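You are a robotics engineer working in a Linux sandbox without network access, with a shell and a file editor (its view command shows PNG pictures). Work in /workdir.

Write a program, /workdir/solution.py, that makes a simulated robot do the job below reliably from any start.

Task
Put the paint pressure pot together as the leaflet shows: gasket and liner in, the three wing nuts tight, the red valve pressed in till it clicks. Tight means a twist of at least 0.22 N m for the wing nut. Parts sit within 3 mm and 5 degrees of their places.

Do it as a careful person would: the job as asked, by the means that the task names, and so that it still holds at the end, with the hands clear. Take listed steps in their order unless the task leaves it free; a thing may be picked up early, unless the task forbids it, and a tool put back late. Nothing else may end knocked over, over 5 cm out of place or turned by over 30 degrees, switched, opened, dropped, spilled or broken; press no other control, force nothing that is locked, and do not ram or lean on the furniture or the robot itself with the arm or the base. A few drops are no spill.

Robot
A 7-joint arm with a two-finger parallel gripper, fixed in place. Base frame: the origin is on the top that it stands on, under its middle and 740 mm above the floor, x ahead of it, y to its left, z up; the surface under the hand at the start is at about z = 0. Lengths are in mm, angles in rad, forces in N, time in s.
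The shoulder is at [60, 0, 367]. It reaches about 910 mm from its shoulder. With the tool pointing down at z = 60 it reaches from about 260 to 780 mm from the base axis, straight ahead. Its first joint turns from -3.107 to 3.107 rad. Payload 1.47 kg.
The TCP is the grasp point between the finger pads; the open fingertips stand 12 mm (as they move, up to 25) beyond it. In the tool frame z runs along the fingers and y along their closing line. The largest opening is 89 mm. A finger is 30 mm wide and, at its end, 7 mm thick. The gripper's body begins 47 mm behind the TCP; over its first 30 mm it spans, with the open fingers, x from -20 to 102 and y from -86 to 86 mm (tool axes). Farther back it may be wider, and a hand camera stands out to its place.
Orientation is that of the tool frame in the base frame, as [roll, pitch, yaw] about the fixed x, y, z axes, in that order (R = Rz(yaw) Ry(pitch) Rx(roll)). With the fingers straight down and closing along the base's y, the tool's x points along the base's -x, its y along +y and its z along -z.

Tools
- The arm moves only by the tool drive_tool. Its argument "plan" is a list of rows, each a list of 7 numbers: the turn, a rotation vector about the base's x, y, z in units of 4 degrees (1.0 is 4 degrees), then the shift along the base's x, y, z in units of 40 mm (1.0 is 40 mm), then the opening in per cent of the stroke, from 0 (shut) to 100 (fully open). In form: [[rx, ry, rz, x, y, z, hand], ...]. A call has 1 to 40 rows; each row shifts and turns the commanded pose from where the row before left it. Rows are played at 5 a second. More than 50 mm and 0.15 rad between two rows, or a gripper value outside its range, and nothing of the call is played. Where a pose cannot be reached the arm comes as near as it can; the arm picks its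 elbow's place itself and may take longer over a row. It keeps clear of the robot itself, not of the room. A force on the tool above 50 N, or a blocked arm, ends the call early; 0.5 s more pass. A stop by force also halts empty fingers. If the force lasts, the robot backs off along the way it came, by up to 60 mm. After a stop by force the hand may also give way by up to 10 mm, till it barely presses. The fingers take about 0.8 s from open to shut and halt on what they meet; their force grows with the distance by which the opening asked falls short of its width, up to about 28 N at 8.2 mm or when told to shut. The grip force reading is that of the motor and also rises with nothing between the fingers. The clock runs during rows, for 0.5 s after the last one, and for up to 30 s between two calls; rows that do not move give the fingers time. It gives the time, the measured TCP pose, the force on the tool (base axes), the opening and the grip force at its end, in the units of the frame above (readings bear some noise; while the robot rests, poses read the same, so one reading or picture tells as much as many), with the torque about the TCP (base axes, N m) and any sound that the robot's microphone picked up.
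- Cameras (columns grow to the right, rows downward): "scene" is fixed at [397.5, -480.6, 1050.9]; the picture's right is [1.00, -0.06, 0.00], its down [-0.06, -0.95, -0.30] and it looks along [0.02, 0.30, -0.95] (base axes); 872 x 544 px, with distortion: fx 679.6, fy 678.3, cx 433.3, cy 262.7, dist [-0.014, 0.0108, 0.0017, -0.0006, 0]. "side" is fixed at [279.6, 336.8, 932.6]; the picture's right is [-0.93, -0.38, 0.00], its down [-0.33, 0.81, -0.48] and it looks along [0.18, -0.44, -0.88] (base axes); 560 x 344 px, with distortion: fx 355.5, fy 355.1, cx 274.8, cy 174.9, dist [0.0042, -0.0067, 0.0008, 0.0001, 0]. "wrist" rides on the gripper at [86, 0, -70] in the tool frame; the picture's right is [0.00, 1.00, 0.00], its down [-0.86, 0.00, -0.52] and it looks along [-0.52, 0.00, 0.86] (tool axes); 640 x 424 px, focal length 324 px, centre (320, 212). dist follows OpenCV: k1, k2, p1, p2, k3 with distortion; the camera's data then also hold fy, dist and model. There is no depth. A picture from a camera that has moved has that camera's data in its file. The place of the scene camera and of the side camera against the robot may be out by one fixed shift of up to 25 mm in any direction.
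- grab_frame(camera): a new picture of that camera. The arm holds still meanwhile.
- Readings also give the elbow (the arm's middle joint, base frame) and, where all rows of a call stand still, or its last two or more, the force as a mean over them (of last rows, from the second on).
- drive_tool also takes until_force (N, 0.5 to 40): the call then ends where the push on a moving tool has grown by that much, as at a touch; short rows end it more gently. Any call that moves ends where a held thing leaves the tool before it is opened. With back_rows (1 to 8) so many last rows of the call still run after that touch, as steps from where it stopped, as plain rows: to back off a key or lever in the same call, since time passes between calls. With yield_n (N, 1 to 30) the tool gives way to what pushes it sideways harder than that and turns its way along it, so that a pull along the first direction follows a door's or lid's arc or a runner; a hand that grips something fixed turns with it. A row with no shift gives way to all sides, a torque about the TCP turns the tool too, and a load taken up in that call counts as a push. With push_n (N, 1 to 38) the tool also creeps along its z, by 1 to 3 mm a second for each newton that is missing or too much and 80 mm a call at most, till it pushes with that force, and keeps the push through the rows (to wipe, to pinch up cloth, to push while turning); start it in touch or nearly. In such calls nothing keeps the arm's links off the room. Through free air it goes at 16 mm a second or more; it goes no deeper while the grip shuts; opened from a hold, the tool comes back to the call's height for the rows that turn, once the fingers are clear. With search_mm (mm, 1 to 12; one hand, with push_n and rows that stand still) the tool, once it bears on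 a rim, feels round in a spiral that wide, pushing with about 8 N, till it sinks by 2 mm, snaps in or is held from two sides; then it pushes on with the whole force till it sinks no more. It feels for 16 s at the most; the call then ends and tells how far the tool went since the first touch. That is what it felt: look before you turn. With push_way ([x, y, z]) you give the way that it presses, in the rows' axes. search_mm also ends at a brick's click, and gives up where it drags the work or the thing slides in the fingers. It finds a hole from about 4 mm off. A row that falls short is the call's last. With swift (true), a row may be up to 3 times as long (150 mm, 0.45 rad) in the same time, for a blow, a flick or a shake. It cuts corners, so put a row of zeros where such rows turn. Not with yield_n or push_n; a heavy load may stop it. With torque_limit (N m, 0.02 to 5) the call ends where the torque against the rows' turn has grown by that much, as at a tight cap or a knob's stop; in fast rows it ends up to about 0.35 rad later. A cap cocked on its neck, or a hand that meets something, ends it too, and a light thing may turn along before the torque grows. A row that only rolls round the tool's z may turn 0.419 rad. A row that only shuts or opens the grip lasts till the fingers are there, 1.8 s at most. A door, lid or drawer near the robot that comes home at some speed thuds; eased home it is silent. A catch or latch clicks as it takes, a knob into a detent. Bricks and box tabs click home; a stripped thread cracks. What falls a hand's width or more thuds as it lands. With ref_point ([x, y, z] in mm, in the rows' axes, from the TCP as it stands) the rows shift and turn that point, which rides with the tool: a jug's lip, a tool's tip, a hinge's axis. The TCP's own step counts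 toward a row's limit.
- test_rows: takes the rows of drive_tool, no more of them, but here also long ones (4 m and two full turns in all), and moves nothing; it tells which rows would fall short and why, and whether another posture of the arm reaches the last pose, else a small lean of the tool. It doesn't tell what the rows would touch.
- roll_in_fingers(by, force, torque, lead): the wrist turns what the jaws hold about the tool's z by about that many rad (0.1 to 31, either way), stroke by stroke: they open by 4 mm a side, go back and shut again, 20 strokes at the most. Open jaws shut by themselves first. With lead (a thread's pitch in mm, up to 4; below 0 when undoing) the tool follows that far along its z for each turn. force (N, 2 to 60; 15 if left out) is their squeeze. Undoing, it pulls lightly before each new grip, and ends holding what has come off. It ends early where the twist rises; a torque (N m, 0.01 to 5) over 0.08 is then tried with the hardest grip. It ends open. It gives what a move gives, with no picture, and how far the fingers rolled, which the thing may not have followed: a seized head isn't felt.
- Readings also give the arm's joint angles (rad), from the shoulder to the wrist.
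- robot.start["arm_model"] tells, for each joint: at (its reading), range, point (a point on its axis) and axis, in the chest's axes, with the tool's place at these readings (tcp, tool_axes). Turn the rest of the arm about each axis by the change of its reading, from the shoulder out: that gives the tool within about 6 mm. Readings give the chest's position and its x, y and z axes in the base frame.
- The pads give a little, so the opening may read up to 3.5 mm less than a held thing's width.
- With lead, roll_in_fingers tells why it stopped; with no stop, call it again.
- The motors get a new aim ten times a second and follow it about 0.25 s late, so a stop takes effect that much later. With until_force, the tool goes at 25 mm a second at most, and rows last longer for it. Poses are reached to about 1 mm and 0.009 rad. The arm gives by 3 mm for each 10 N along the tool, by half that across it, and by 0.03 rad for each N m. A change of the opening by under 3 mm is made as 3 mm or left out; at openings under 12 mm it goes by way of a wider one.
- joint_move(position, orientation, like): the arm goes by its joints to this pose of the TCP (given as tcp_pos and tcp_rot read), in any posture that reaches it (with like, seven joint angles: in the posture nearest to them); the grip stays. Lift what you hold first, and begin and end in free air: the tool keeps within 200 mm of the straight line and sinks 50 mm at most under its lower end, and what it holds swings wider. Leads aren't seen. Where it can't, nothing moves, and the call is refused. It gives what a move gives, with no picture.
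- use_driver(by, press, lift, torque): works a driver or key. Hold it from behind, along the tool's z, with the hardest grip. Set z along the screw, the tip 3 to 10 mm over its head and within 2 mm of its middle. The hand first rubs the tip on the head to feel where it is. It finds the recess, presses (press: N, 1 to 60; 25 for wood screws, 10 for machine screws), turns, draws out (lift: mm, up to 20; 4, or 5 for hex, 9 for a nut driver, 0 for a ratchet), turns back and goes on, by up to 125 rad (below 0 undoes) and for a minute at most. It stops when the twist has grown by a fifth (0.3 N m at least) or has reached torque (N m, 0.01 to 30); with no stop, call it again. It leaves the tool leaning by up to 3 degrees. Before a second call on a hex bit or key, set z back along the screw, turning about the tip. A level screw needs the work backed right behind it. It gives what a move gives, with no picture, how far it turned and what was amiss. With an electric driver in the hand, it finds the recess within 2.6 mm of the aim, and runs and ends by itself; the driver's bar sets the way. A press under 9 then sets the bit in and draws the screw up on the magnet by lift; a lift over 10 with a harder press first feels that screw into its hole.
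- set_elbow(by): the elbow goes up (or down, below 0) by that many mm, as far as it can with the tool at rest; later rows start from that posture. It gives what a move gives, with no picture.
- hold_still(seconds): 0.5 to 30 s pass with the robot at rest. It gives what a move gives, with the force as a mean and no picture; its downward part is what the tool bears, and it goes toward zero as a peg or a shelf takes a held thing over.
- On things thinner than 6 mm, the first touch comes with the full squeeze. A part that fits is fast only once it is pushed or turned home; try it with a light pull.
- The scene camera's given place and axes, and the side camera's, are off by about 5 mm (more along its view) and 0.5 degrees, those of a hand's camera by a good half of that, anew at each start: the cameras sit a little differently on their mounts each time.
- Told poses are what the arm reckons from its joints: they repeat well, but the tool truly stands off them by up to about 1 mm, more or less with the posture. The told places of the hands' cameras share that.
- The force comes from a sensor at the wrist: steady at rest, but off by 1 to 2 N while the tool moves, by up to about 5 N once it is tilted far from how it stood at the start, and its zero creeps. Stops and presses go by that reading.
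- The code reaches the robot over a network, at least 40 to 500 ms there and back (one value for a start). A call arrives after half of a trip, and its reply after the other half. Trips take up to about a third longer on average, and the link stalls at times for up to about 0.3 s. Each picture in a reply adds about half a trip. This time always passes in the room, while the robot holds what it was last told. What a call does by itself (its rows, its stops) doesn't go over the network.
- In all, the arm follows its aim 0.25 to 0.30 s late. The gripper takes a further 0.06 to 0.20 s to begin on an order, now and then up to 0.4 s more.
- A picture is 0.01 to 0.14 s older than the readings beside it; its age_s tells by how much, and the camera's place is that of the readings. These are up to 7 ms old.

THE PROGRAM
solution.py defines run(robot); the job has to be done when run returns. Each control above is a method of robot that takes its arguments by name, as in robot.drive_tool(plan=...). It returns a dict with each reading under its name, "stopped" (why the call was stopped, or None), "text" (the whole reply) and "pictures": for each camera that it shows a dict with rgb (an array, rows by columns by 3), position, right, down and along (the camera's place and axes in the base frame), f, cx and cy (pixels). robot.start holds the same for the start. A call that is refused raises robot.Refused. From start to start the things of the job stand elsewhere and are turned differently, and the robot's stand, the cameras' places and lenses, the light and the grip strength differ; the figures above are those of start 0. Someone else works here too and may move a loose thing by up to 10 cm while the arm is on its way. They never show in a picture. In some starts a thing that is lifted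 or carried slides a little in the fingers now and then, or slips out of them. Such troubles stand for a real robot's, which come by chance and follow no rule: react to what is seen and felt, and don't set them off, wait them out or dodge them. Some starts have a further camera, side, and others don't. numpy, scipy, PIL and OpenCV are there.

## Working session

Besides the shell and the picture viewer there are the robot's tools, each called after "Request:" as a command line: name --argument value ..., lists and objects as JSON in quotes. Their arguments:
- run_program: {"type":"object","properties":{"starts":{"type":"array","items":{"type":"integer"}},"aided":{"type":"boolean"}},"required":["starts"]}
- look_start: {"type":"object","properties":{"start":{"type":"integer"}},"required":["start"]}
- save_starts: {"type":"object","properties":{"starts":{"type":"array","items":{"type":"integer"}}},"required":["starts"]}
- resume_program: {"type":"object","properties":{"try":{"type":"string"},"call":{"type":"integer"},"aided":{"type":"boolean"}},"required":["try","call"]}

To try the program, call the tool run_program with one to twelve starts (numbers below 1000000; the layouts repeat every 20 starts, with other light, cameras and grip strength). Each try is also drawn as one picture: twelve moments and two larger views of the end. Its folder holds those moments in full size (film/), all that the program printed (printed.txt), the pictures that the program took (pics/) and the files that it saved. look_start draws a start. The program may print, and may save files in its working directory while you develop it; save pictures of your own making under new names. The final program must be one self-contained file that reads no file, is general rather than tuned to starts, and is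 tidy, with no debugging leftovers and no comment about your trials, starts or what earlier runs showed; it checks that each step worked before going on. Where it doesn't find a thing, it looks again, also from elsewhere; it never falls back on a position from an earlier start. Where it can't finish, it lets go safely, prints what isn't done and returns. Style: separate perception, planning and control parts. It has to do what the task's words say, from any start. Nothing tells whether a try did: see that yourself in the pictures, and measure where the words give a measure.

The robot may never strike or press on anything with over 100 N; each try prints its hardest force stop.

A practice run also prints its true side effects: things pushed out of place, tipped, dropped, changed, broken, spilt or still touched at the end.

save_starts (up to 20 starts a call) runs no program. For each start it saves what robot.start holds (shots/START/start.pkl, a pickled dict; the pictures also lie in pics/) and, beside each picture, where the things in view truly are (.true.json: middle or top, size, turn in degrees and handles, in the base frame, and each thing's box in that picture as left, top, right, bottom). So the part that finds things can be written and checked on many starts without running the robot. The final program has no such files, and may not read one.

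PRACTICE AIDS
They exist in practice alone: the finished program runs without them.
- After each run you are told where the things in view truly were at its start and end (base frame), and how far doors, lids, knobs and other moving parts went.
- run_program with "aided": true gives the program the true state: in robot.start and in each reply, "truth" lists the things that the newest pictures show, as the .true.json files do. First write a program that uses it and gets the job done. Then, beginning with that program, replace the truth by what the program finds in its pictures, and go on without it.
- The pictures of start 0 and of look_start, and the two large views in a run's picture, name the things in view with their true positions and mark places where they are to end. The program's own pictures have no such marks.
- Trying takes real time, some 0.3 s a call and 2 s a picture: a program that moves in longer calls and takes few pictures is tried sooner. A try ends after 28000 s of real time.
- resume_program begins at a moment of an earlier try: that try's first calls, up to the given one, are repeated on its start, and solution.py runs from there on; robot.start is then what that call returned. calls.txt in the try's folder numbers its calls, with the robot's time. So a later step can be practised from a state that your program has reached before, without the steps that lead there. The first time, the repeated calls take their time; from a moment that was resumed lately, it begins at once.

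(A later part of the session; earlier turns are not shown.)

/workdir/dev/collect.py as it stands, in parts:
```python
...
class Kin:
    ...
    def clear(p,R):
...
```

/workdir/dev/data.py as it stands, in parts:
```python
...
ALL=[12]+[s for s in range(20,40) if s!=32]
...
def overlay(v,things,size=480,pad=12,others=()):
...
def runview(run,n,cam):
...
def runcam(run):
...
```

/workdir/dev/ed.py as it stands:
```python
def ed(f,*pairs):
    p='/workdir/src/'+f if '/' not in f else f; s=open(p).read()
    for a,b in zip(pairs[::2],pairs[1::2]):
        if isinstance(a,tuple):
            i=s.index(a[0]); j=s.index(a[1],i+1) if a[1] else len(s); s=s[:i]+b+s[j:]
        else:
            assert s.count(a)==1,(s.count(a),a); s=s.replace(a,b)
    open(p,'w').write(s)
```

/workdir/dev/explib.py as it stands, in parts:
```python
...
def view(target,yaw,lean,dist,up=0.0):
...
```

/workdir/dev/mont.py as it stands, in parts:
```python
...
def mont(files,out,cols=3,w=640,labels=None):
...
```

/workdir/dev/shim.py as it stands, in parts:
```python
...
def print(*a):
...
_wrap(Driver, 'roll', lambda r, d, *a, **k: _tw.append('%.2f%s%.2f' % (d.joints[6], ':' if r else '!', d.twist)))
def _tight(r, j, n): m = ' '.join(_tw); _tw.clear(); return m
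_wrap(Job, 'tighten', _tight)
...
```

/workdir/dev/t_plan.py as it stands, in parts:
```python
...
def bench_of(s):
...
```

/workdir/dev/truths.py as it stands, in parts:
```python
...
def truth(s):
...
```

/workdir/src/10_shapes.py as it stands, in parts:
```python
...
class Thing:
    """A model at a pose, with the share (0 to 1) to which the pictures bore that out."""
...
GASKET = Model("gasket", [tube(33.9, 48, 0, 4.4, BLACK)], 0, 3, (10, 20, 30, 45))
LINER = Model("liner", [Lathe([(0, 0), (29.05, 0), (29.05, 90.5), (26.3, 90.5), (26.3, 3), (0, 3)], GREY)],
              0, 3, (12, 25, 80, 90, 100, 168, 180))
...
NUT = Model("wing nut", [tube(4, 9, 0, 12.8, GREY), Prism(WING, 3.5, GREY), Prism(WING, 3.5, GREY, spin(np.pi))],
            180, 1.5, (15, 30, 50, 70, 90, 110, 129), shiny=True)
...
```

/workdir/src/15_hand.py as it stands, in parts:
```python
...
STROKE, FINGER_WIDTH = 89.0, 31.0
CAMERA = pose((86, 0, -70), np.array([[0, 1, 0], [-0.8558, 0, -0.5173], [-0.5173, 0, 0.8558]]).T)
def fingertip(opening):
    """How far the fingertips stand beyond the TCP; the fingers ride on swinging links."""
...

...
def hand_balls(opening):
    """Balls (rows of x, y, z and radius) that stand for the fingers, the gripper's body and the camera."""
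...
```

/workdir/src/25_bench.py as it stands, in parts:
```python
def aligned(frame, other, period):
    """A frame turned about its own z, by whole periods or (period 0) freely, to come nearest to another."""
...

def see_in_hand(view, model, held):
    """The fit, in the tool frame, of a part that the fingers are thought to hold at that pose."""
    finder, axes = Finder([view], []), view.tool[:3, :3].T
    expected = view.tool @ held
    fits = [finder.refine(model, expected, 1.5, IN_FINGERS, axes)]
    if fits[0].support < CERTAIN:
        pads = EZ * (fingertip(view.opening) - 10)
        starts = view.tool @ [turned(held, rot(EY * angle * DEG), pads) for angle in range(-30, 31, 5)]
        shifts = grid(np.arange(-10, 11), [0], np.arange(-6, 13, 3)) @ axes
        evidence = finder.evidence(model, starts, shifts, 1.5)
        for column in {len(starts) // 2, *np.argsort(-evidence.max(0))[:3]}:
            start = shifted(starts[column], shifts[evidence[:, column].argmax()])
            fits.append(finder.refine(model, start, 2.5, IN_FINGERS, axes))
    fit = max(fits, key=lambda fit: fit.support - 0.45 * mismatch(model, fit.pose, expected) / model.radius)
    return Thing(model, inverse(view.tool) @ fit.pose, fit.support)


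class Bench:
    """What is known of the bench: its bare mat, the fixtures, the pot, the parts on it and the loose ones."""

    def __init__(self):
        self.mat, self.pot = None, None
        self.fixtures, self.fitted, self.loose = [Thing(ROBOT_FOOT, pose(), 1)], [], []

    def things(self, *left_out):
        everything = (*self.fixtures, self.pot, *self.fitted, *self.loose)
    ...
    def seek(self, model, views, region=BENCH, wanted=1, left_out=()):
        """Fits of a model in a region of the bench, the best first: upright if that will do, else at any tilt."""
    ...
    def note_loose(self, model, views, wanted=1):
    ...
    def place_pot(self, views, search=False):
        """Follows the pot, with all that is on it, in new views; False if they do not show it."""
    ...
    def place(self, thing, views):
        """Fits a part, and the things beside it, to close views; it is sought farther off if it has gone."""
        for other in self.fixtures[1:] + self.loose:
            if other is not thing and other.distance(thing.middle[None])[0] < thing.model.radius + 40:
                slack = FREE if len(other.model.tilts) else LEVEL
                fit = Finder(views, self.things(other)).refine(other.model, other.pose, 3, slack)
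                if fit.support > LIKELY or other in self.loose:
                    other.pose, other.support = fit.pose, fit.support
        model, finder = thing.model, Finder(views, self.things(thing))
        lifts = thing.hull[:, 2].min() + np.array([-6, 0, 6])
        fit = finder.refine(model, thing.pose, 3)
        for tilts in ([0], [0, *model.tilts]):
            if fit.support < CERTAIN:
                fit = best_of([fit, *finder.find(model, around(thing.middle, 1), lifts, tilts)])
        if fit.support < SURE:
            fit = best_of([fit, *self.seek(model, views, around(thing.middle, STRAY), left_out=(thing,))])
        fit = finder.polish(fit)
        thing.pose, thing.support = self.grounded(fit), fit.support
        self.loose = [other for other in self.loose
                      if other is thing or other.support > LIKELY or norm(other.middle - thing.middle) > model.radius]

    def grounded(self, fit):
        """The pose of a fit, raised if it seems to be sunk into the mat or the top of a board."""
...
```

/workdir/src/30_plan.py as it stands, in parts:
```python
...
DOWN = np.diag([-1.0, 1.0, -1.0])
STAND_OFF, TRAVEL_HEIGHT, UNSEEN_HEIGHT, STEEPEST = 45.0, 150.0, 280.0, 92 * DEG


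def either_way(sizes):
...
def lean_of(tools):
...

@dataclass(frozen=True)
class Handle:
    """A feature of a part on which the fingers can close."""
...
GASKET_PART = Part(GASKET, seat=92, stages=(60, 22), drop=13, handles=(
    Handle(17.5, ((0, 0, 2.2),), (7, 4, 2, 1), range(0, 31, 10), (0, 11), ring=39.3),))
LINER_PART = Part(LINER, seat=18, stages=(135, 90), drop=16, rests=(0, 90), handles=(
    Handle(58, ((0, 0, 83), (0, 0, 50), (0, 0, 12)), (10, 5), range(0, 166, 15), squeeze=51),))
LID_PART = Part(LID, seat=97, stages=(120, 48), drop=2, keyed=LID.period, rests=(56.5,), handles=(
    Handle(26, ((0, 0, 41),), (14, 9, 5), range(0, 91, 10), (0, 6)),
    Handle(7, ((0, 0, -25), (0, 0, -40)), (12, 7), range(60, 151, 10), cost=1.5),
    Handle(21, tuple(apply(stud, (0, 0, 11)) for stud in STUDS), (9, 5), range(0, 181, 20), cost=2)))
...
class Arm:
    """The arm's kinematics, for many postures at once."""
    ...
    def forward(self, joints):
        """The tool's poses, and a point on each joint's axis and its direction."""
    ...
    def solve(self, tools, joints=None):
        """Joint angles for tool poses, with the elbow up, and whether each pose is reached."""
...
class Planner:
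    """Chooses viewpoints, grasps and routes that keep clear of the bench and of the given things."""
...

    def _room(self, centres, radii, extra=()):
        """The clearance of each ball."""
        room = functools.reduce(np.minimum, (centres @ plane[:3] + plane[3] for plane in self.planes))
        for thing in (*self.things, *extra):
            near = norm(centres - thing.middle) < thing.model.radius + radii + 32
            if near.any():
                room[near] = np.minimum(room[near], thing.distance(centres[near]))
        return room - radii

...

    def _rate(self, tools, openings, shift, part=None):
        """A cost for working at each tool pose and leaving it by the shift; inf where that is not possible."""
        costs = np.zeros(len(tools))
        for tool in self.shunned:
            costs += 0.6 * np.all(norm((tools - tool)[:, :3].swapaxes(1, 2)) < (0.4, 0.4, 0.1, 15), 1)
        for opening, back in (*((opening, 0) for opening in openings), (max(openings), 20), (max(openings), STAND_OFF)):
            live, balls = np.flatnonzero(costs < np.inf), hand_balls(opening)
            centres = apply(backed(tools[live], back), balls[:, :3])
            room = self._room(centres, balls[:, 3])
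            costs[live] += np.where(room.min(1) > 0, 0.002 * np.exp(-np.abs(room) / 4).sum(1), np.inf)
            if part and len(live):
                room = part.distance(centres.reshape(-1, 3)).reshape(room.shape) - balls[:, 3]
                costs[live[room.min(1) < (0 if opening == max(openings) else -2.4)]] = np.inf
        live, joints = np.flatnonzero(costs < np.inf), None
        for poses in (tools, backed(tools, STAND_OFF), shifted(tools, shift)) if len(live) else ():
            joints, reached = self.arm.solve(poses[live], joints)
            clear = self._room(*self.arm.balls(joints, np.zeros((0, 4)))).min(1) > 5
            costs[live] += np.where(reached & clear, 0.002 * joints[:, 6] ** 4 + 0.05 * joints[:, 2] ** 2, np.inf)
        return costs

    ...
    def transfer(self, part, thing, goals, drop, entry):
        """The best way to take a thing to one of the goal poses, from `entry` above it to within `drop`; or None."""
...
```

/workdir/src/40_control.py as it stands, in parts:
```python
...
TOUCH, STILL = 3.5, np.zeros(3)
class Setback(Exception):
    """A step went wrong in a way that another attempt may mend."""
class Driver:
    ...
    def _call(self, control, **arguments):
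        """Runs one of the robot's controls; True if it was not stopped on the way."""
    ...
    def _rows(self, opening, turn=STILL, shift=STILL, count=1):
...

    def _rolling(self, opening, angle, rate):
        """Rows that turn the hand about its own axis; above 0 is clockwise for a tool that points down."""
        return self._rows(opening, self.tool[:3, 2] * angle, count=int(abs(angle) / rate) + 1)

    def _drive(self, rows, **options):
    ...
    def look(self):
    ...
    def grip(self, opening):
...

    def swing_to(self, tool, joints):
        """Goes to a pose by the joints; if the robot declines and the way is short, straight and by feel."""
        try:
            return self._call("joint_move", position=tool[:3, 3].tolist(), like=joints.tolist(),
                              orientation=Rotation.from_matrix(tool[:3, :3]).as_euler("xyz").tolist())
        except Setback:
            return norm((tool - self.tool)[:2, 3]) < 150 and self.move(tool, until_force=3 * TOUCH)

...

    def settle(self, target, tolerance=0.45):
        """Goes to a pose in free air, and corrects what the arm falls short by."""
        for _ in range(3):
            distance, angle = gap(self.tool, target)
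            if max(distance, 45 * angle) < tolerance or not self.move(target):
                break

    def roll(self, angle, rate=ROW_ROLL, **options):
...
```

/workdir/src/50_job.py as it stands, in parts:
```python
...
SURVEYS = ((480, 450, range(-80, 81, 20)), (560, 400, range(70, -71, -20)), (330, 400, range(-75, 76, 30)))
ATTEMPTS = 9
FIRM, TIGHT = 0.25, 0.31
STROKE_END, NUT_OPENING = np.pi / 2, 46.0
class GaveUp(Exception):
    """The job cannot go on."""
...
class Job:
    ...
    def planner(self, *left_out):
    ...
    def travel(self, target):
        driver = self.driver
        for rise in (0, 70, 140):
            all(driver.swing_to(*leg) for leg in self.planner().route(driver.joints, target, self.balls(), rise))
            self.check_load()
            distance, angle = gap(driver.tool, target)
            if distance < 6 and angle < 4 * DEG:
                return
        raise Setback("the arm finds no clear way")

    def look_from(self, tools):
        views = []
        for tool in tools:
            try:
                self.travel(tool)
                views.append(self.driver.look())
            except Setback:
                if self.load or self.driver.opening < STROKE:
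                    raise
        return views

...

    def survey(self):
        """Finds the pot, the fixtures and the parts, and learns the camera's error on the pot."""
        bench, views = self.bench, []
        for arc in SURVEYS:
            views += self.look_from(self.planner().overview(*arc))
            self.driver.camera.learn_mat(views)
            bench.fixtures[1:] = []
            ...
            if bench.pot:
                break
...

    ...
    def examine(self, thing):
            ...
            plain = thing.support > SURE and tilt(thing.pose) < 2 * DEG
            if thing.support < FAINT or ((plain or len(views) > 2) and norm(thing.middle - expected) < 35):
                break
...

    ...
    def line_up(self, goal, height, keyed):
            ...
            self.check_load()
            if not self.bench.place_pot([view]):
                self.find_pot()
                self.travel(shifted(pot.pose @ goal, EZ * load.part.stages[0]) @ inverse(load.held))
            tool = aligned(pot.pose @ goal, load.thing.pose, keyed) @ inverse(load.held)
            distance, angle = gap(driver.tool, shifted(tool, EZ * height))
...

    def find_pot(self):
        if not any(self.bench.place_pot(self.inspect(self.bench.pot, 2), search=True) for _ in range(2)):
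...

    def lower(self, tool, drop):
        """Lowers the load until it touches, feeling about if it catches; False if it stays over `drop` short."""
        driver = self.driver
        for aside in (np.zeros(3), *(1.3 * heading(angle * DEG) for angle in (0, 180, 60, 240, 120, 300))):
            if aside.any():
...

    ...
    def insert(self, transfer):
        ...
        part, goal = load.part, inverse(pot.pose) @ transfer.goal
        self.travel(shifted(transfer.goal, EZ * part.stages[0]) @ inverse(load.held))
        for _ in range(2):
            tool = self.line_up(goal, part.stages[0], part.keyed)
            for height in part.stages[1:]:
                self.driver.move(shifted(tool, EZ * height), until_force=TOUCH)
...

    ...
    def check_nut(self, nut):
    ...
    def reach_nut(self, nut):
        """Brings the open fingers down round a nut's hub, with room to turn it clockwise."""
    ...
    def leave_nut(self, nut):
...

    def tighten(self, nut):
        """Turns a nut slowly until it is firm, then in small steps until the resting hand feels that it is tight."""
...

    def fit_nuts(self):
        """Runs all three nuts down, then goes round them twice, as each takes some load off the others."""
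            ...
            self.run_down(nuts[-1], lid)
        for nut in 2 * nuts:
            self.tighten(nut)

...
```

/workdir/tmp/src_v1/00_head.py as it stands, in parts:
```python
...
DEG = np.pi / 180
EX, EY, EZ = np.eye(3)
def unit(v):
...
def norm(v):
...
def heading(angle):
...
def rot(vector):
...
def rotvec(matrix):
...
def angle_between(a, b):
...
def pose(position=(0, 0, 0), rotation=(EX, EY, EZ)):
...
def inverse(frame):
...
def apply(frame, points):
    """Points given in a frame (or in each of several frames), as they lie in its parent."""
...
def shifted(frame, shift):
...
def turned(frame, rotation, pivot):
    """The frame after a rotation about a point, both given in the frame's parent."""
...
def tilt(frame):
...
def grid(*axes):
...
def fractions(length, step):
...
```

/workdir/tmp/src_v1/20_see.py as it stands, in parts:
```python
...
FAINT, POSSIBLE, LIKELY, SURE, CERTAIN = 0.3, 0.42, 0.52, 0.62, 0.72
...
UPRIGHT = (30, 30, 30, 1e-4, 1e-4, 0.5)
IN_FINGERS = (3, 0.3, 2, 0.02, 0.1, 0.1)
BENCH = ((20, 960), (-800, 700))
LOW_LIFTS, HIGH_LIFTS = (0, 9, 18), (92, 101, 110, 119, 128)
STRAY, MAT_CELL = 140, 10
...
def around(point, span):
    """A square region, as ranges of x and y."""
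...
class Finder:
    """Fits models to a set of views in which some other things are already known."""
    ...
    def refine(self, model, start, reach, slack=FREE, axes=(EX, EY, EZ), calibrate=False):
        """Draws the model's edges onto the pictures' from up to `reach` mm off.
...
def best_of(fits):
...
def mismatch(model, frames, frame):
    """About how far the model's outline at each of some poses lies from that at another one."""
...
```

```bash
cd /workdir; rm -rf tmp/src_v2; cp -r src tmp/src_v2; cat dev/t_plan.py; cat > /tmp/e.py <<'EOF'
exec(open('/workdir/dev/ed.py').read())
ed('30_plan.py',
("    def _room(self, centres","    def _rate("),
'''    def _rooms(self, centres, radii):
        """The clearance of each ball, from one obstacle after another."""
        for plane in self.planes:
            yield centres @ plane[:3] + plane[3] - radii
        for thing in self.things:
            near = norm(centres - thing.middle) < thing.model.radius + radii + 32
            if near.any():
                room = np.full(near.shape, np.inf)
                room[near] = thing.distance(centres[near])
                yield room - radii

    def _room(self, centres, radii):
        return functools.reduce(np.minimum, self._rooms(centres, radii))

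    def _ascent(self, tool, joints, lift):
        """Postures that raise a tool by so much, drawing it in or out where it would otherwise leave the arm's reach."""
        inward, postures = unit((self.arm.shoulder - tool[:3, 3]) * [1, 1, 0]), [joints]
        ways = EZ + np.outer((0, 0.2, -0.3, 0.5, 1), inward)
        for height in np.linspace(0, lift, int(np.ceil((lift - 15) / 130)) + 1)[1:]:
            raised, reached = self.arm.solve(shifted(tool, height * ways), np.tile(postures[-1], (len(ways), 1)))
            postures += list(raised[reached][:1])
        return postures

    def route(self, joints, target, load, least_rise):
        """Legs that lead to the target, high enough to keep the load clear: tool poses, and the last one's joints."""
        ends = np.array([self.arm.forward(joints[None])[0][0], target])
        last, reached = self.arm.solve(ends[1:])
        lowest = (apply(ends, load[:, :3])[..., 2] - load[:, 3]).min(1)
        base = max(lowest.min(), TRAVEL_HEIGHT if norm((ends[0] - ends[1])[:2, 3]) > 90 else 0) + least_rise
        for rise in (0, 40, 90, 150, 220, 300) if reached[0] else ():
            up, down = map(self._ascent, ends, (joints, last[0]), np.maximum(0, base + rise - lowest))
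            legs = self._divided([*up, *down[::-1]], LONGEST_LEG)
            legs = self._divided(np.vstack([joints, *legs]), 0.03)
            if self._passable(np.vstack([joints, *legs]), load):
                tools = [self.arm.forward(leg)[0] for leg in legs]
                tools[-1][-1] = target
                return [(path, leg[-1]) for path, leg in zip(tools, legs)]
        return []

    @staticmethod
    def _divided(corners, step):
        return [np.linspace(a, b, int(np.max(np.abs(b - a) / step)) + 2)[1:] for a, b in zip(corners, corners[1:])]

    def _passable(self, path, load):
        """Whether a path keeps a margin from everything; near its ends it may be as close to a thing as they are."""
        places = self.arm.forward(path)[0][:, :3, 3]
        gone = norm(places - places[[0, -1], None])
        rooms = (room.min(1) for room in self._rooms(*self.arm.balls(path, load)))
        return all(np.all(room >= (np.minimum(room[[0, -1], None] - 1, 5) + 0.1 * gone).min(0, initial=20))
                   for room in rooms)

    def _free(self, tools, load):
        """Joint angles for tool poses, and whether each is reached with room to spare."""
        joints, free = self.arm.solve(tools)
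        free[free] = self._room(*self.arm.balls(joints[free], load[::3])).min(1, initial=np.inf) > 20
        return joints, free

    def overview(self, radius, height, bearings):
        """Tool poses from which the camera looks down on the bench, along an arc round the robot."""
        for bearing in np.array(bearings) * DEG:
            rotation = rot(EZ * (bearing + np.pi / 2)) @ rot(EY * 25 * DEG) @ DOWN
            eyes = self.arm.shoulder * [1, 1, 0] + np.outer(radius - np.r_[0, 80, 160], heading(bearing)) + height * EZ
            tools = pose(eyes - rotation @ CAMERA[:3, 3], rotation)
            yield from tools[self._free(tools, hand_balls(STROKE))[1]][:1]

    @staticmethod
    def _aim(load):
        """A line of sight, in the tool frame, that passes the fingers and their load widely."""
        aims = unit([(0, -0.1, 1), (-0.6, -0.3, 1), (0.6, -0.3, 1)]) @ CAMERA[:3, :3].T
        widths = angle_between(aims[:, None], load[:, :3] - CAMERA[:3, 3]).min(1)
        return aims[np.minimum(widths, 15 * DEG).argmax()]

    def viewpoints(self, thing, eyes, joints, load):
        """Tool poses that give the camera a close, clear sight of a thing, each well apart from the eyes before it."""
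        leans = [rot(heading(2 * np.pi * share) * lean * DEG) for lean in (0, 15, 30, 45) for share in fractions(lean, 3)]
        rotations = np.array([lean @ rot(EZ * yaw * DEG) @ DOWN for lean in leans for yaw in range(0, 360, 24)] * 2)
        sights, distance = rotations @ self._aim(load), 160 + 0.9 * thing.model.radius
        farther = np.repeat([0, 90], len(sights) // 2)
        tools = pose(thing.middle - (distance + farther)[:, None] * sights - rotations @ CAMERA[:3, 3], rotations)
        postures, free = self._free(tools, load)
        rays = thing.middle - sights[:, None] * np.arange(thing.model.radius + 10, distance, 10)[:, None]
        costs = np.where(free, 2 * lean_of(tools) ** 2 + 2 * (sights[:, 2] + 0.8) ** 2 + farther / 120
                         + 3 * awkwardness(postures) + 2 * (self._room(rays, 10).min(1) < 0), np.inf)
        used = [thing.middle - eye for eye in eyes]
        while costs.min() < np.inf:
            likeness = sum(np.clip(1 - angle_between(sights, sight) / (50 * DEG), 0, 1) for sight in used)
            best = np.argmin(costs + 3 * likeness + 0.05 * norm(postures - joints))
            yield tools[best]
            used, joints, costs[best] = [*used, sights[best]], postures[best], np.inf

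''',
"0.002 * joints[:, 6] ** 4 + 0.05 * joints[:, 2] ** 2, np.inf)","awkwardness(joints), np.inf)",
"@dataclass(frozen=True)\nclass Handle",
'''def awkwardness(joints):
    """A cost for postures that have the elbow out, the wrist bent back or the hand rolled far."""
    return 0.05 * joints[:, 2] ** 2 + 0.25 * np.clip(1 - joints[:, 5] / 0.25, 0, 1) + 0.002 * joints[:, 6] ** 4


@dataclass(frozen=True)
class Handle''',
"92 * DEG\n","92 * DEG\nLONGEST_LEG = np.array([1.0, 1.5, 1.5, 1.5, 2, 2, 7])\n")
ed('40_control.py',
("    def swing_to(","    def settle("),
'''    def swing_along(self, path, joints):
        """Goes to the last of some poses by the joints or, if the robot declines that, through each of them."""
        try:
            return self._call("joint_move", position=path[-1, :3, 3].tolist(), like=joints.tolist(),
                              orientation=Rotation.from_matrix(path[-1, :3, :3]).as_euler("xyz").tolist())
        except Setback:
            return self._drive([row for a, b in zip([self.tool, *path], path) for row in self._straight(a, b, 30)])

    def move(self, target, step=20.0, **options):
        """Goes straight to a pose; False if a force stopped the tool or a load left it."""
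        return self._drive(self._straight(self.tool, target, step), **options)

''',
"    def _rolling(",
'''    def _straight(self, start, end, step):
        turn, shift = rotvec(end[:3, :3] @ start[:3, :3].T), (end - start)[:3, 3]
        return self._rows(self.opening, turn, shift, int(max(norm(shift) / step, norm(turn) / 0.12)) + 1)

    def _rolling(''')
ed('50_job.py',
"driver.swing_to(*leg)","driver.swing_along(*leg)",
("    def look_from(","    def survey("),
'''    def look_from(self, tools, count=None):
        """Views from these tool poses, or from the first so many of them that the arm gets to."""
        views, load = [], self.load
        if not load:
            self.driver.grip(STROKE)
        for tool in itertools.islice(tools, count and count + 4):
            try:
                self.travel(tool)
                views.append(self.driver.look())
            except Setback:
                if self.load is not load:
                    raise
            if len(views) == count:
                break
        return views

    def inspect(self, thing, count, earlier=()):
        """Close views of a thing, from other sides than the earlier ones."""
        eyes, balls = [view.eye for view in earlier], self.balls() if self.load else hand_balls(STROKE)
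        return self.look_from(self.planner(thing).viewpoints(thing, eyes, self.driver.joints, balls), count)

''',
'''            if not self.bench.place_pot([view]):
                self.find_pot()
                self.travel(shifted(pot.pose @ goal, EZ * load.part.stages[0]) @ inverse(load.held))
''','''            self.bench.place_pot([view])
''',
("    def find_pot(","    def lower("),
'''    def bring_over(self, goal):
        """Carries the load to a goal in the pot's frame, and makes sure that the pot is still there."""
        bench, load = self.bench, self.load
        self.travel(bench.pot.pose @ goal @ inverse(load.held))
        if not bench.place_pot([self.driver.look()]):
            if not any(bench.place_pot(self.inspect(bench.pot, count), search=True) for count in (2, 4)):
                raise Setback("the pot is not where it was")
            self.travel(bench.pot.pose @ goal @ inverse(load.held))

''',
"        for aside in (np.zeros(3), *(1.3 * heading(angle * DEG) for angle in (0, 180, 60, 240, 120, 300))):",
"        for aside in FEELS:",
'''        self.travel(shifted(transfer.goal, EZ * part.stages[0]) @ inverse(load.held))
        for _ in range(2):
''','''        for _ in range(2):
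            self.bring_over(shifted(goal, EZ * part.stages[0]))
''',
"ATTEMPTS = 9\n","FEELS = (STILL, *(1.3 * heading(2.5 * turn) for turn in range(5)), *(2.5 * heading(2.8 * turn) for turn in range(9)))\nATTEMPTS = 9\n")
EOF
python3 /tmp/e.py
```

```text
from data import *
PARTS={GASKET:GASKET_PART,LINER:LINER_PART,LID:LID_PART,NUT:NUT_PART,VALVE:VALVE_PART}
def bench_of(s):
    f=f'/workdir/tmp/bench{s}.pkl'; M={m.name:m for m in(POT,GASKET,LINER,LID,NUT,VALVE,LID_BOARD,GASKET_BOARD,LEAFLET)}
    if not os.path.exists(f):
        vs,T=load(s); b=Bench(); b.map_mat(vs[:9])
        for t in T:
            if t.t['tilt']:
                c=np.array(t.t['centre'],float); cv=[v for v in vs[9:] if norm(v.project(c)[0]-v.centre)<70]; F=Finder(cv,[])
                t.pose=F.refine(t.model,F.find(t.model,around(c,60),(0,9,18),np.r_[0,t.model.tilts],peaks=2)[0].pose,2).pose
        pickle.dump((b.mat,[(t.model.name,t.pose) for t in T]),open(f,'wb'))
    b=Bench(); b.mat,T=pickle.load(open(f,'rb'))
    for n,p in T:
        t=Thing(M[n],p,1)
        if t.model is POT: b.pot=t
        elif t.model in PARTS: b.loose.append(t)
        else: b.fixtures.append(t)
    return b
def describe(arm,t,tr):
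    if tr is None: return 'NONE'
    a,c=t.pose@tr.grasp,tr.goal@tr.grasp; q=arm.solve(np.array([a,c]))[0]
    return 'w%.0f cost %.2f lean %.0f/%.0f tipz %.1f j7 %.1f/%.1f j3 %.1f/%.1f lift %s'%(tr.handle.width,tr.cost,lean_of(a)/DEG,lean_of(c)/DEG,apply(tr.grasp,EZ*fingertip(tr.handle.width))[2],q[0,6],q[1,6],q[0,2],q[1,2],tr.lift.round())
if __name__=='__main__':
  for s in [int(a) for a in sys.argv[1:]] or ALL:
    b=bench_of(s); start=pickle.load(open(f'/workdir/shots/{s}/start.pkl','rb')); arm=Arm(start); print(s); k=0
    for m,part in PARTS.items():
        for t in [t for t in b.loose if t.model is m]:
            seat=b.pot.pose@(STUDS[k] if m is NUT else pose())@pose(EZ*part.seat); k+=m is NUT
            t.pose=b.grounded(t); t0=time.time(); P=Planner(arm,b.mat,b.things(t)); vp=P.viewpoints(t,2,[],arm.at,hand_balls(STROKE)); t1=time.time()
            for _ in range(3):
                tr=P.to_seat(part,t,seat); print('  ',m.name.split()[-1],'vp',(lean_of(vp)/DEG).round(),'%.1fs %.1fs'%(t1-t0,time.time()-t1),describe(arm,t,tr),flush=True)
                if tr: break
                tr=P.to_mat(part,t); print('  ',m.name.split()[-1],'MAT %.1fs'%(time.time()-t1),describe(arm,t,tr),tr and tr.goal[:3,3])
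                if not tr: break
                t.pose=tr.goal
            t.pose=seat if m is not NUT else shifted(seat,-7.5*EZ)
```

```bash
cd /workdir; cat > /tmp/e.py <<'EOF'
exec(open('/workdir/dev/ed.py').read())
ed('25_bench.py',
("def see_in_hand","class Bench"),
'''def see_in_hand(view, model, held):
    """The fit, in the tool frame, of a part that the fingers are thought to hold at that pose."""
    finder, axes, expected = Finder([view], []), view.tool[:3, :3].T, view.tool @ held
    slack, sags = (BY_ITS_WALL, range(-21, 22, 7)) if model is GASKET else (IN_FINGERS, [0])
    fits = [finder.refine(model, expected, 1.5, slack, axes)]
    if fits[0].support < CERTAIN:
        pads, turns = EZ * (fingertip(view.opening) - 10), grid(sags, range(-30, 31, 5), [0]) * DEG
        starts = view.tool @ [turned(held, rot(turn), pads) for turn in turns]
        shifts = grid(np.arange(-10, 11), [0], np.arange(-6, 13, 3)) @ axes
        evidence = finder.evidence(model, starts, shifts, 1.5)
        for column in {len(starts) // 2, *np.argsort(-evidence.max(0))[:4]}:
            start = shifted(starts[column], shifts[evidence[:, column].argmax()])
            fits.append(finder.refine(model, start, 2.5, slack, axes))
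    fit = max(fits, key=lambda fit: fit.support - 0.45 * mismatch(model, fit.pose, expected) / model.radius)
    fit = finder.refine(model, fit.pose, 1, slack, axes) if model is GASKET else fit
    return Thing(model, inverse(view.tool) @ fit.pose, fit.support)


''',
'''            fit = best_of([fit, *self.seek(model, views, around(thing.middle, STRAY), left_out=(thing,))])
''','''            strays = self.seek(model, views, around(thing.middle, STRAY), left_out=(thing,))
            fit = best_of([fit, *(stray for stray in strays if stray.support > POSSIBLE)])
''')
ed('20_see.py',"IN_FINGERS = (3, 0.3, 2, 0.02, 0.1, 0.1)\n","IN_FINGERS = (3, 0.3, 2, 0.02, 0.1, 0.1)\nBY_ITS_WALL = (3, 0.6, 5, 0.1, 0.1, 0.1)\n")
ed('50_job.py',
'''        yield
        for arc in SURVEYS:''','''        yield
        for board in self.bench.fixtures[2:]:
            self.bench.note_loose(model, self.inspect(board, 3))
            yield
        for arc in SURVEYS:''',
"if thing.support < FAINT or (","if thing.support < POSSIBLE or (")
EOF
python3 /tmp/e.py; cd dev; cat > t_hand.py <<'EOF'
"""Re-fit the in-hand views of runs, from the held pose that the run had before each; compare with truth."""
from data import *
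import re
def cases(run):
    f=sorted(glob.glob(f'/workdir/runs/{run}/[pt]r[ia]*.txt'))[-1]
    for l in open(f):
        if 'see_in_hand' in l: yield int(l[1:].split()[0]),l
if __name__=='__main__':
  run='020_start7'; cam=runcam(run); ims=[]
  for n,p in ((44,(468,134.7,152.4)),(48,(467,134.8,113.1)),(77,(468,134,153)),(86,(465,134.6,113))):
    v=runview(run,n,cam); t0=time.time(); r=see_in_hand(v,GASKET,inverse(v.tool)@pose(p)); t=Thing(GASKET,v.tool@r.pose)
    u=[u for u in v.truth if u['name']=='black gasket'][0]
    print(n,r.support,t.middle-u['centre'],tilt(t.pose)/DEG,u['tilt'],time.time()-t0); ims.append(overlay(v,[t]))
  mont(ims,'/workdir/tmp/a.jpg',4,380)
EOF
python3 t_hand.py
```

```text
44 0.8165509259259259 [-0.01  0.84  0.02] 15.131110293244474 15 0.5037147998809814
48 0.6546511627906977 [ 0.09 -0.12  0.63] 14.52319169155801 14 0.45276474952697754
77 0.8558139534883721 [-0.25  0.71  0.16] 10.172728420130506 10 0.5161569118499756
86 0.7381516587677726 [-0.6   0.84 -0.73] 7.321073563572386 7 0.46334028244018555
```

View /workdir/tmp/a.jpg

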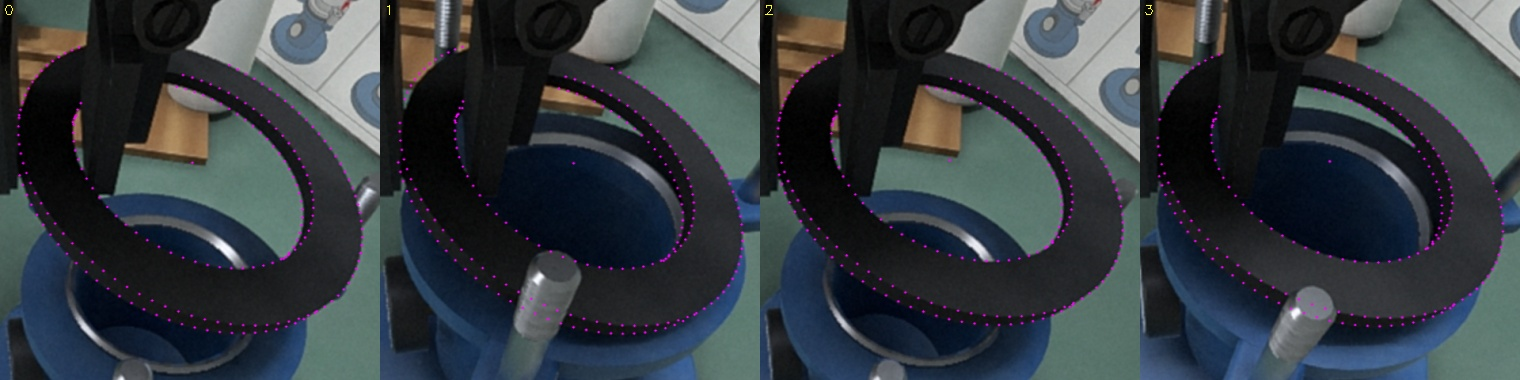

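```bash
cd /workdir; cat > /tmp/e.py <<'EOF'
exec(open('/workdir/dev/ed.py').read())
ed('50_job.py',
("    def tighten(","    def fit_nuts("),
'''    def feels_tight(self, zero):
        """Turns on in small steps until the resting hand feels the twist of a tight nut."""
        before = FIRM
        for _ in range(20):
            self.driver.roll(0.035)
            twist = self.driver.twist - zero
            if (before + twist) / 2 > TIGHT:
                return True
            before = twist
        return False

    def tighten(self, nut, rate):
        self.check_nut(nut)
        driver, centre = self.driver, self.reach_nut(nut)
        for _ in range(10):
            zero = driver.twist
            driver.grip(0)
            free = driver.roll(STROKE_END + 0.3 - driver.joints[6], rate, torque_limit=FIRM)
            if not free and self.feels_tight(zero):
                return self.leave_nut(nut)
            driver.grip(NUT_OPENING)
            driver.roll(-np.pi * (driver.joints[6] > 0.7) - 0.3 * (not free))
            driver.settle(aligned(centre, driver.tool, 0), 1.2)
        raise GaveUp("a wing nut does not get tight")

''',
'''        for nut in 2 * nuts:
            self.tighten(nut)''','''        for rate, nut in itertools.product((0.07, 0.04, 0.04), nuts):
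            self.tighten(nut, rate)''',
"FIRM, TIGHT = 0.25, 0.31","FIRM, TIGHT = 0.25, 0.34")
ed('/workdir/dev/shim.py',"def _tight(r, j, n):","def _tight(r, j, *a):")
EOF
python3 /tmp/e.py; cd dev; cat > t_dry.py <<'EOF'
"""The whole job on a kinematic robot with perfect sight: reports setbacks and the least true clearance of swings."""
from t_plan import *
import data
class Fake:
    class Refused(Exception): pass
    def __init__(s,start):
        s.start=start; s.arm=Arm(start); s.arm.range=s.arm.range+[[-0.15],[0.15]]; s.arm.stretch/=0.98; s.q=np.array(start['joint angles']); s.T=s.arm.forward(s.q[None])[0][0]; s.w=89; s.n=0; s.dq=0; s.worst=(99,''); s.notes=[]; s.obj=0
    def rd(s): return {'tcp_pos':s.T[:3,3].copy(),'tcp_rot':Rotation.from_matrix(s.T[:3,:3]).as_euler('xyz'),'joint angles':s.q,'gripper_width':s.w,'moment':[0,0,0],'stopped':None,'heard':'snap'}
    def joint_move(s,position,orientation,like):
        T=pose(position,Rotation.from_euler('xyz',orientation).as_matrix()); path=np.linspace(s.q,like,40); j=s.job; s.n+=1; s.dq+=np.abs(s.q-like).max()
        c,r=s.arm.balls(path,j.balls()); P=s.arm.forward(path)[0][:,:3,3]
        if P[:,2].min()<min(P[0,2],P[-1,2])-45: s.notes.append('SINK')
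        for t in s.truth.things(j.load and j.load.thing):
            d=(t.distance(c.reshape(-1,3)).reshape(c.shape[:2])-r).min() if norm(c-t.middle).min()<t.model.radius+90 else 99
            if d<s.worst[0]: s.worst=(round(d,1),t.model.name,s.step)
        s.q,s.T=np.array(like),T; return s.rd()
    def drive_tool(s,plan,**k):
        for r in plan: s.T=pose(s.T[:3,3]+40*np.array(r[3:6]),rot(4*DEG*np.array(r[:3]))@s.T[:3,:3]); s.w=max(r[6]*.89,s.obj)
        q,ok=s.arm.solve(s.T[None],s.q[None]); s.q=q[0]
        if not ok[0]: s.notes.append('SHORT '+s.step)
        return s.rd()
    def grab_frame(s,camera):
        C=s.T@CAMERA; return {'pictures':{'wrist':dict(rgb=np.zeros((4,4,3),np.uint8),position=C[:3,3],right=C[:3,0],down=C[:3,1],along=C[:3,2],f=324,cx=320,cy=212)}}
data.see_in_hand=lambda v,m,h: Thing(m,h,1)
Bench.place_pot=lambda *a,**k: True; Bench.still_there=lambda *a: True
class Dry(Job):
    def examine(j,t):
        if tilt(t.pose)<30*DEG and t.model is NUT and getattr(t,'put',0): t.pose=pose(t.middle*[1,1,0]); t.put=0
        n=2 if tilt(t.pose)<.05 else 4; v=j.inspect(t,n)
        if len(v)<n: j.R.notes.append('%d views %s'%(len(v),t.model.name))
        elif angle_between(v[0].eye-t.middle,v[1].eye-t.middle)<25*DEG: j.R.notes.append('alike '+t.model.name)
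        return True
    def take(j,p,t,tr):
        j.R.obj=tr.handle.width
        if tr.cost>1.2: j.R.notes.append('%s:w%.0f c%.1f %.0f/%.0f'%(t.model.name,tr.handle.width,tr.cost,lean_of(t.pose@tr.grasp)/DEG,lean_of(tr.goal@tr.grasp)/DEG))
        Job.take(j,p,t,tr)
    def set_down(j,g): t=j.load.thing; Job.set_down(j,g); t.pose=g; t.put=1
    def release(j): Job.release(j); j.R.obj=0
    def run_down(j,n,l): j.reach_nut(n); j.leave_nut(n); n.pose=shifted(n.pose,-7.5*EZ)
    def tighten(j,n,r):
        if r>.05: j.check_nut(n); j.reach_nut(n); j.leave_nut(n)
def make(s):
    R=Fake(pickle.load(open(f'/workdir/shots/{s}/start.pkl','rb'))); j=Dry(R); j.R=R; R.job=j; R.truth=b=bench_of(s)
    for t in b.loose:
        if t.model is LINER and tilt(t.pose)>2.5: t.pose=turned(t.pose,rot(t.pose[:3,0]*np.pi),t.middle)
        t.pose=b.grounded(t)
    return R,j
if __name__=='__main__':
  for s in [int(a) for a in sys.argv[1:]] or ALL:
    R,j=make(s); t0=time.time(); R.step='survey'; print(s)
    n=[len(j.look_from(j.planner().overview(*SURVEYS[0])))]; j.bench=R.truth
    n+=[len(j.inspect(t,4)) for t in (j.bench.pot,*[t for t in j.bench.fixtures if 'board' in t.model.name])]+[len(j.look_from(j.planner().overview(*a))) for a in SURVEYS]
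    try:
        for R.step,f in (('gasket',lambda:j.fit(GASKET_PART)),('liner',lambda:j.fit(LINER_PART)),('lid',lambda:j.fit(LID_PART)),('nuts',j.fit_nuts),('valve',j.fit_valve),('end',j.withdraw)): f()
    except (GaveUp,Setback) as e: R.notes.append('STOP %s'%e)
    print('  dry',n,R.n,'%.0f rad'%R.dq,R.worst,R.notes,'%.0fs'%(time.time()-t0),flush=True)
EOF
timeout 570 sh all.sh t_dry.py 260
```

```text
35 /workdir/src/40_control.py:41: UserWarning: Gimbal lock detected. Setting third angle to zero since it is not possible to uniquely determine all angles.
35 /workdir/src/50_job.py:59: UserWarning: Gimbal lock detected. Setting third angle to zero since it is not possible to uniquely determine all angles.
35 all(driver.swing_along(*leg) for leg in self.planner().route(driver.joints, target, self.balls(), rise))
12 dry [9, 4, 4, 4, 9, 8, 6] 143 128 rad (np.float64(-2.9), 'lid board', 'lid') ['lid:w7 c4.2 60/68'] 31s
20 dry [9, 4, 4, 4, 9, 7, 6] 129 111 rad (np.float64(7.0), 'pot', 'nuts') ['wing nut:w4 c2.8 30/30'] 29s
21 dry [9, 4, 4, 4, 9, 7, 6] 128 109 rad (np.float64(2.9), 'pot', 'nuts') [] 25s
22 dry [9, 4, 4, 4, 8, 6, 6] 116 100 rad (np.float64(7.0), 'pot', 'nuts') [] 23s
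23 dry [9, 4, 4, 4, 9, 8, 6] 125 110 rad (np.float64(7.0), 'pot', 'nuts') [] 23s
24 dry [9, 4, 4, 4, 9, 7, 6] 122 100 rad (np.float64(7.0), 'pot', 'nuts') [] 23s
25 dry [9, 4, 4, 4, 9, 7, 6] 134 105 rad (np.float64(7.0), 'lid', 'nuts') [] 25s
26 dry [9, 4, 4, 4, 9, 7, 6] 129 108 rad (np.float64(7.0), 'pot', 'nuts') [] 24s
27 dry [9, 4, 4, 4, 8, 6, 6] 126 121 rad (np.float64(7.0), 'pot', 'nuts') ['lid:w26 c2.4 42/70', 'SINK', 'SINK'] 24s
28 dry [9, 4, 4, 4, 9, 8, 6] 128 117 rad (np.float64(6.9), 'pot', 'liner') [] 24s
29 dry [9, 4, 4, 4, 9, 8, 6] 124 104 rad (np.float64(7.0), 'pot', 'nuts') [] 24s
30 dry [9, 4, 4, 4, 9, 7, 6] 128 110 rad (np.float64(7.0), 'pot', 'nuts') [] 24s
31 dry [9, 4, 4, 4, 8, 6, 6] 121 106 rad (np.float64(7.0), 'pot', 'nuts') [] 23s
33 dry [9, 4, 4, 4, 9, 7, 6] 118 103 rad (np.float64(7.0), 'pot', 'nuts') [] 23s
34 dry [9, 4, 4, 4, 9, 8, 6] 123 110 rad (np.float64(7.0), 'pot', 'nuts') [] 24s
35 dry [9, 4, 4, 4, 9, 8, 6] 120 108 rad (np.float64(7.0), 'pot', 'nuts') [] 24s
36 dry [9, 4, 4, 4, 9, 7, 6] 132 123 rad (np.float64(7.0), 'pot', 'liner') ['wing nut:w37 c5.7 10/90', 'SINK'] 26s
37 dry [9, 4, 4, 4, 9, 8, 6] 126 107 rad (np.float64(7.0), 'pot', 'nuts') ['wing nut:w37 c2.8 40/40'] 27s
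38 dry [9, 4, 4, 4, 9, 0, 6] 124 100 rad (np.float64(7.0), 'pot', 'nuts') [] 31s
39 dry [9, 0, 0, 4, 7, 5, 6] 120 82 rad (np.float64(7.0), 'pot', 'nuts') [] 41s
35 self.reading = getattr(self.robot, control)(**arguments)
```

```bash
cd /workdir/dev; cat > /tmp/d.py <<'EOF'
import sys; sys.path.insert(0,'/workdir/dev')
from t_dry import *
op=Planner._passable; orr=Planner.route; why=[]
def pas(self,path,load):
    places = self.arm.forward(path)[0][:, :3, 3]; gone = norm(places - places[[0, -1], None]); c,r=self.arm.balls(path, load)
    for k,full in enumerate(self._rooms(c,r)):
        room=full.min(1); want=(np.minimum(room[[0, -1], None] - 1, 5) + 0.1 * gone).min(0, initial=20); i=np.argmin(room-want)
        if room[i]<want[i]: why.append((k-len(self.planes),i,len(path),round(room[0]) if room[0]<1e9 else 'inf',round(room[i]),round(want[i]),full[i].argmin(),c[i,full[i].argmin()].round()))
    return op(self,path,load)
cnt=[0]
def rt(self,q,t,*a):
    why.clear(); r=orr(self,q,t,*a)
    if not r:
        print('FAIL',q,t[:3,3]); [print('   ',*w) for w in why[:3]]; cnt[0]+=1
        if cnt[0]>1: print(self.planes); raise SystemExit
    return r
Planner._passable=pas; Planner.route=rt
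R,j=make(int(sys.argv[1])); R.step=''
j.look_from(j.planner().overview(*SURVEYS[0])); j.bench=R.truth; j.inspect(j.bench.pot,4); [j.look_from(j.planner().overview(*a)) for a in SURVEYS]
EOF
python3 /tmp/d.py 39; python3 /tmp/d.py 38; cd /workdir; python3 dev/mont.py tmp/a.jpg 4 400 $(for s in 12 20 21 22 23 24 25 26 27 28 29 30 31 33 34 35 36 37 38 39; do ls shots/$s/pics/*scene.png | head -1; done)
```

```text
FAIL [ 1.69  0.11 -0.01  1.87 -0.43  1.32  2.01] [ 258.7  -346.4   221.41]
    -5 11 94 -132 -138 -118 203 [229. 538. 381.]
    -5 11 99 -132 -137 -118 203 [230. 537. 387.]
    -5 11 104 -132 -136 -118 203 [231. 535. 394.]
FAIL [ 1.69  0.11 -0.01  1.87 -0.43  1.32  2.01] [ 258.7  -346.4   221.41]
    -5 11 102 -132 -136 -118 203 [230. 536. 391.]
    -5 11 106 -132 -136 -118 203 [231. 535. 397.]
    -7 4 115 -122 -122 -120 203 [ 70. 573. 439.]
[[  0.     0.     1.     1.  ]
 [  0.97   0.26  -0.   376.41]
 [  0.85   0.52  -0.   397.99]
 [ -0.99   0.16  -0.   744.73]
 [  0.26  -0.97  -0.   418.45]
 [ -1.     0.    -0.   740.  ]
 [ -0.28  -0.96  -0.   447.52]
 [  0.     1.    -0.   800.  ]
 [ -0.41   0.91  -0.   943.47]
 [  0.96  -0.26  -0.   376.3 ]
 [  0.71  -0.7   -0.   391.25]]
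FAIL [ 1.69  0.11 -0.01  1.87 -0.43  1.32  2.  ] [ 296.7  -274.4   221.41]
    -2 5 88 -129 -127 -123 203 [143. 561. 392.]
    -2 5 93 -129 -127 -123 203 [144. 560. 395.]
    -2 4 98 -129 -128 -125 203 [130. 563. 400.]
FAIL [ 1.69  0.11 -0.01  1.87 -0.43  1.32  2.  ] [ 296.7  -274.4   221.41]
    -2 4 96 -129 -128 -125 203 [130. 563. 398.]
    -2 4 101 -129 -127 -125 203 [130. 563. 401.]
    -3 4 110 -17 -17 -15 4 [ -2. 498. 600.]
[[  0.     0.     1.     1.  ]
 [ -1.    -0.    -0.   730.  ]
 [  0.96   0.26  -0.   376.3 ]
 [  0.86   0.52  -0.   397.46]
 [  0.     1.    -0.   800.  ]
 [ -0.45   0.89  -0.   952.56]
 [  0.97  -0.26  -0.   376.41]
 [  0.71  -0.71  -0.   391.74]
 [ -0.15  -0.99  -0.   453.78]
 [  0.26  -0.96  -0.   418.69]]
```

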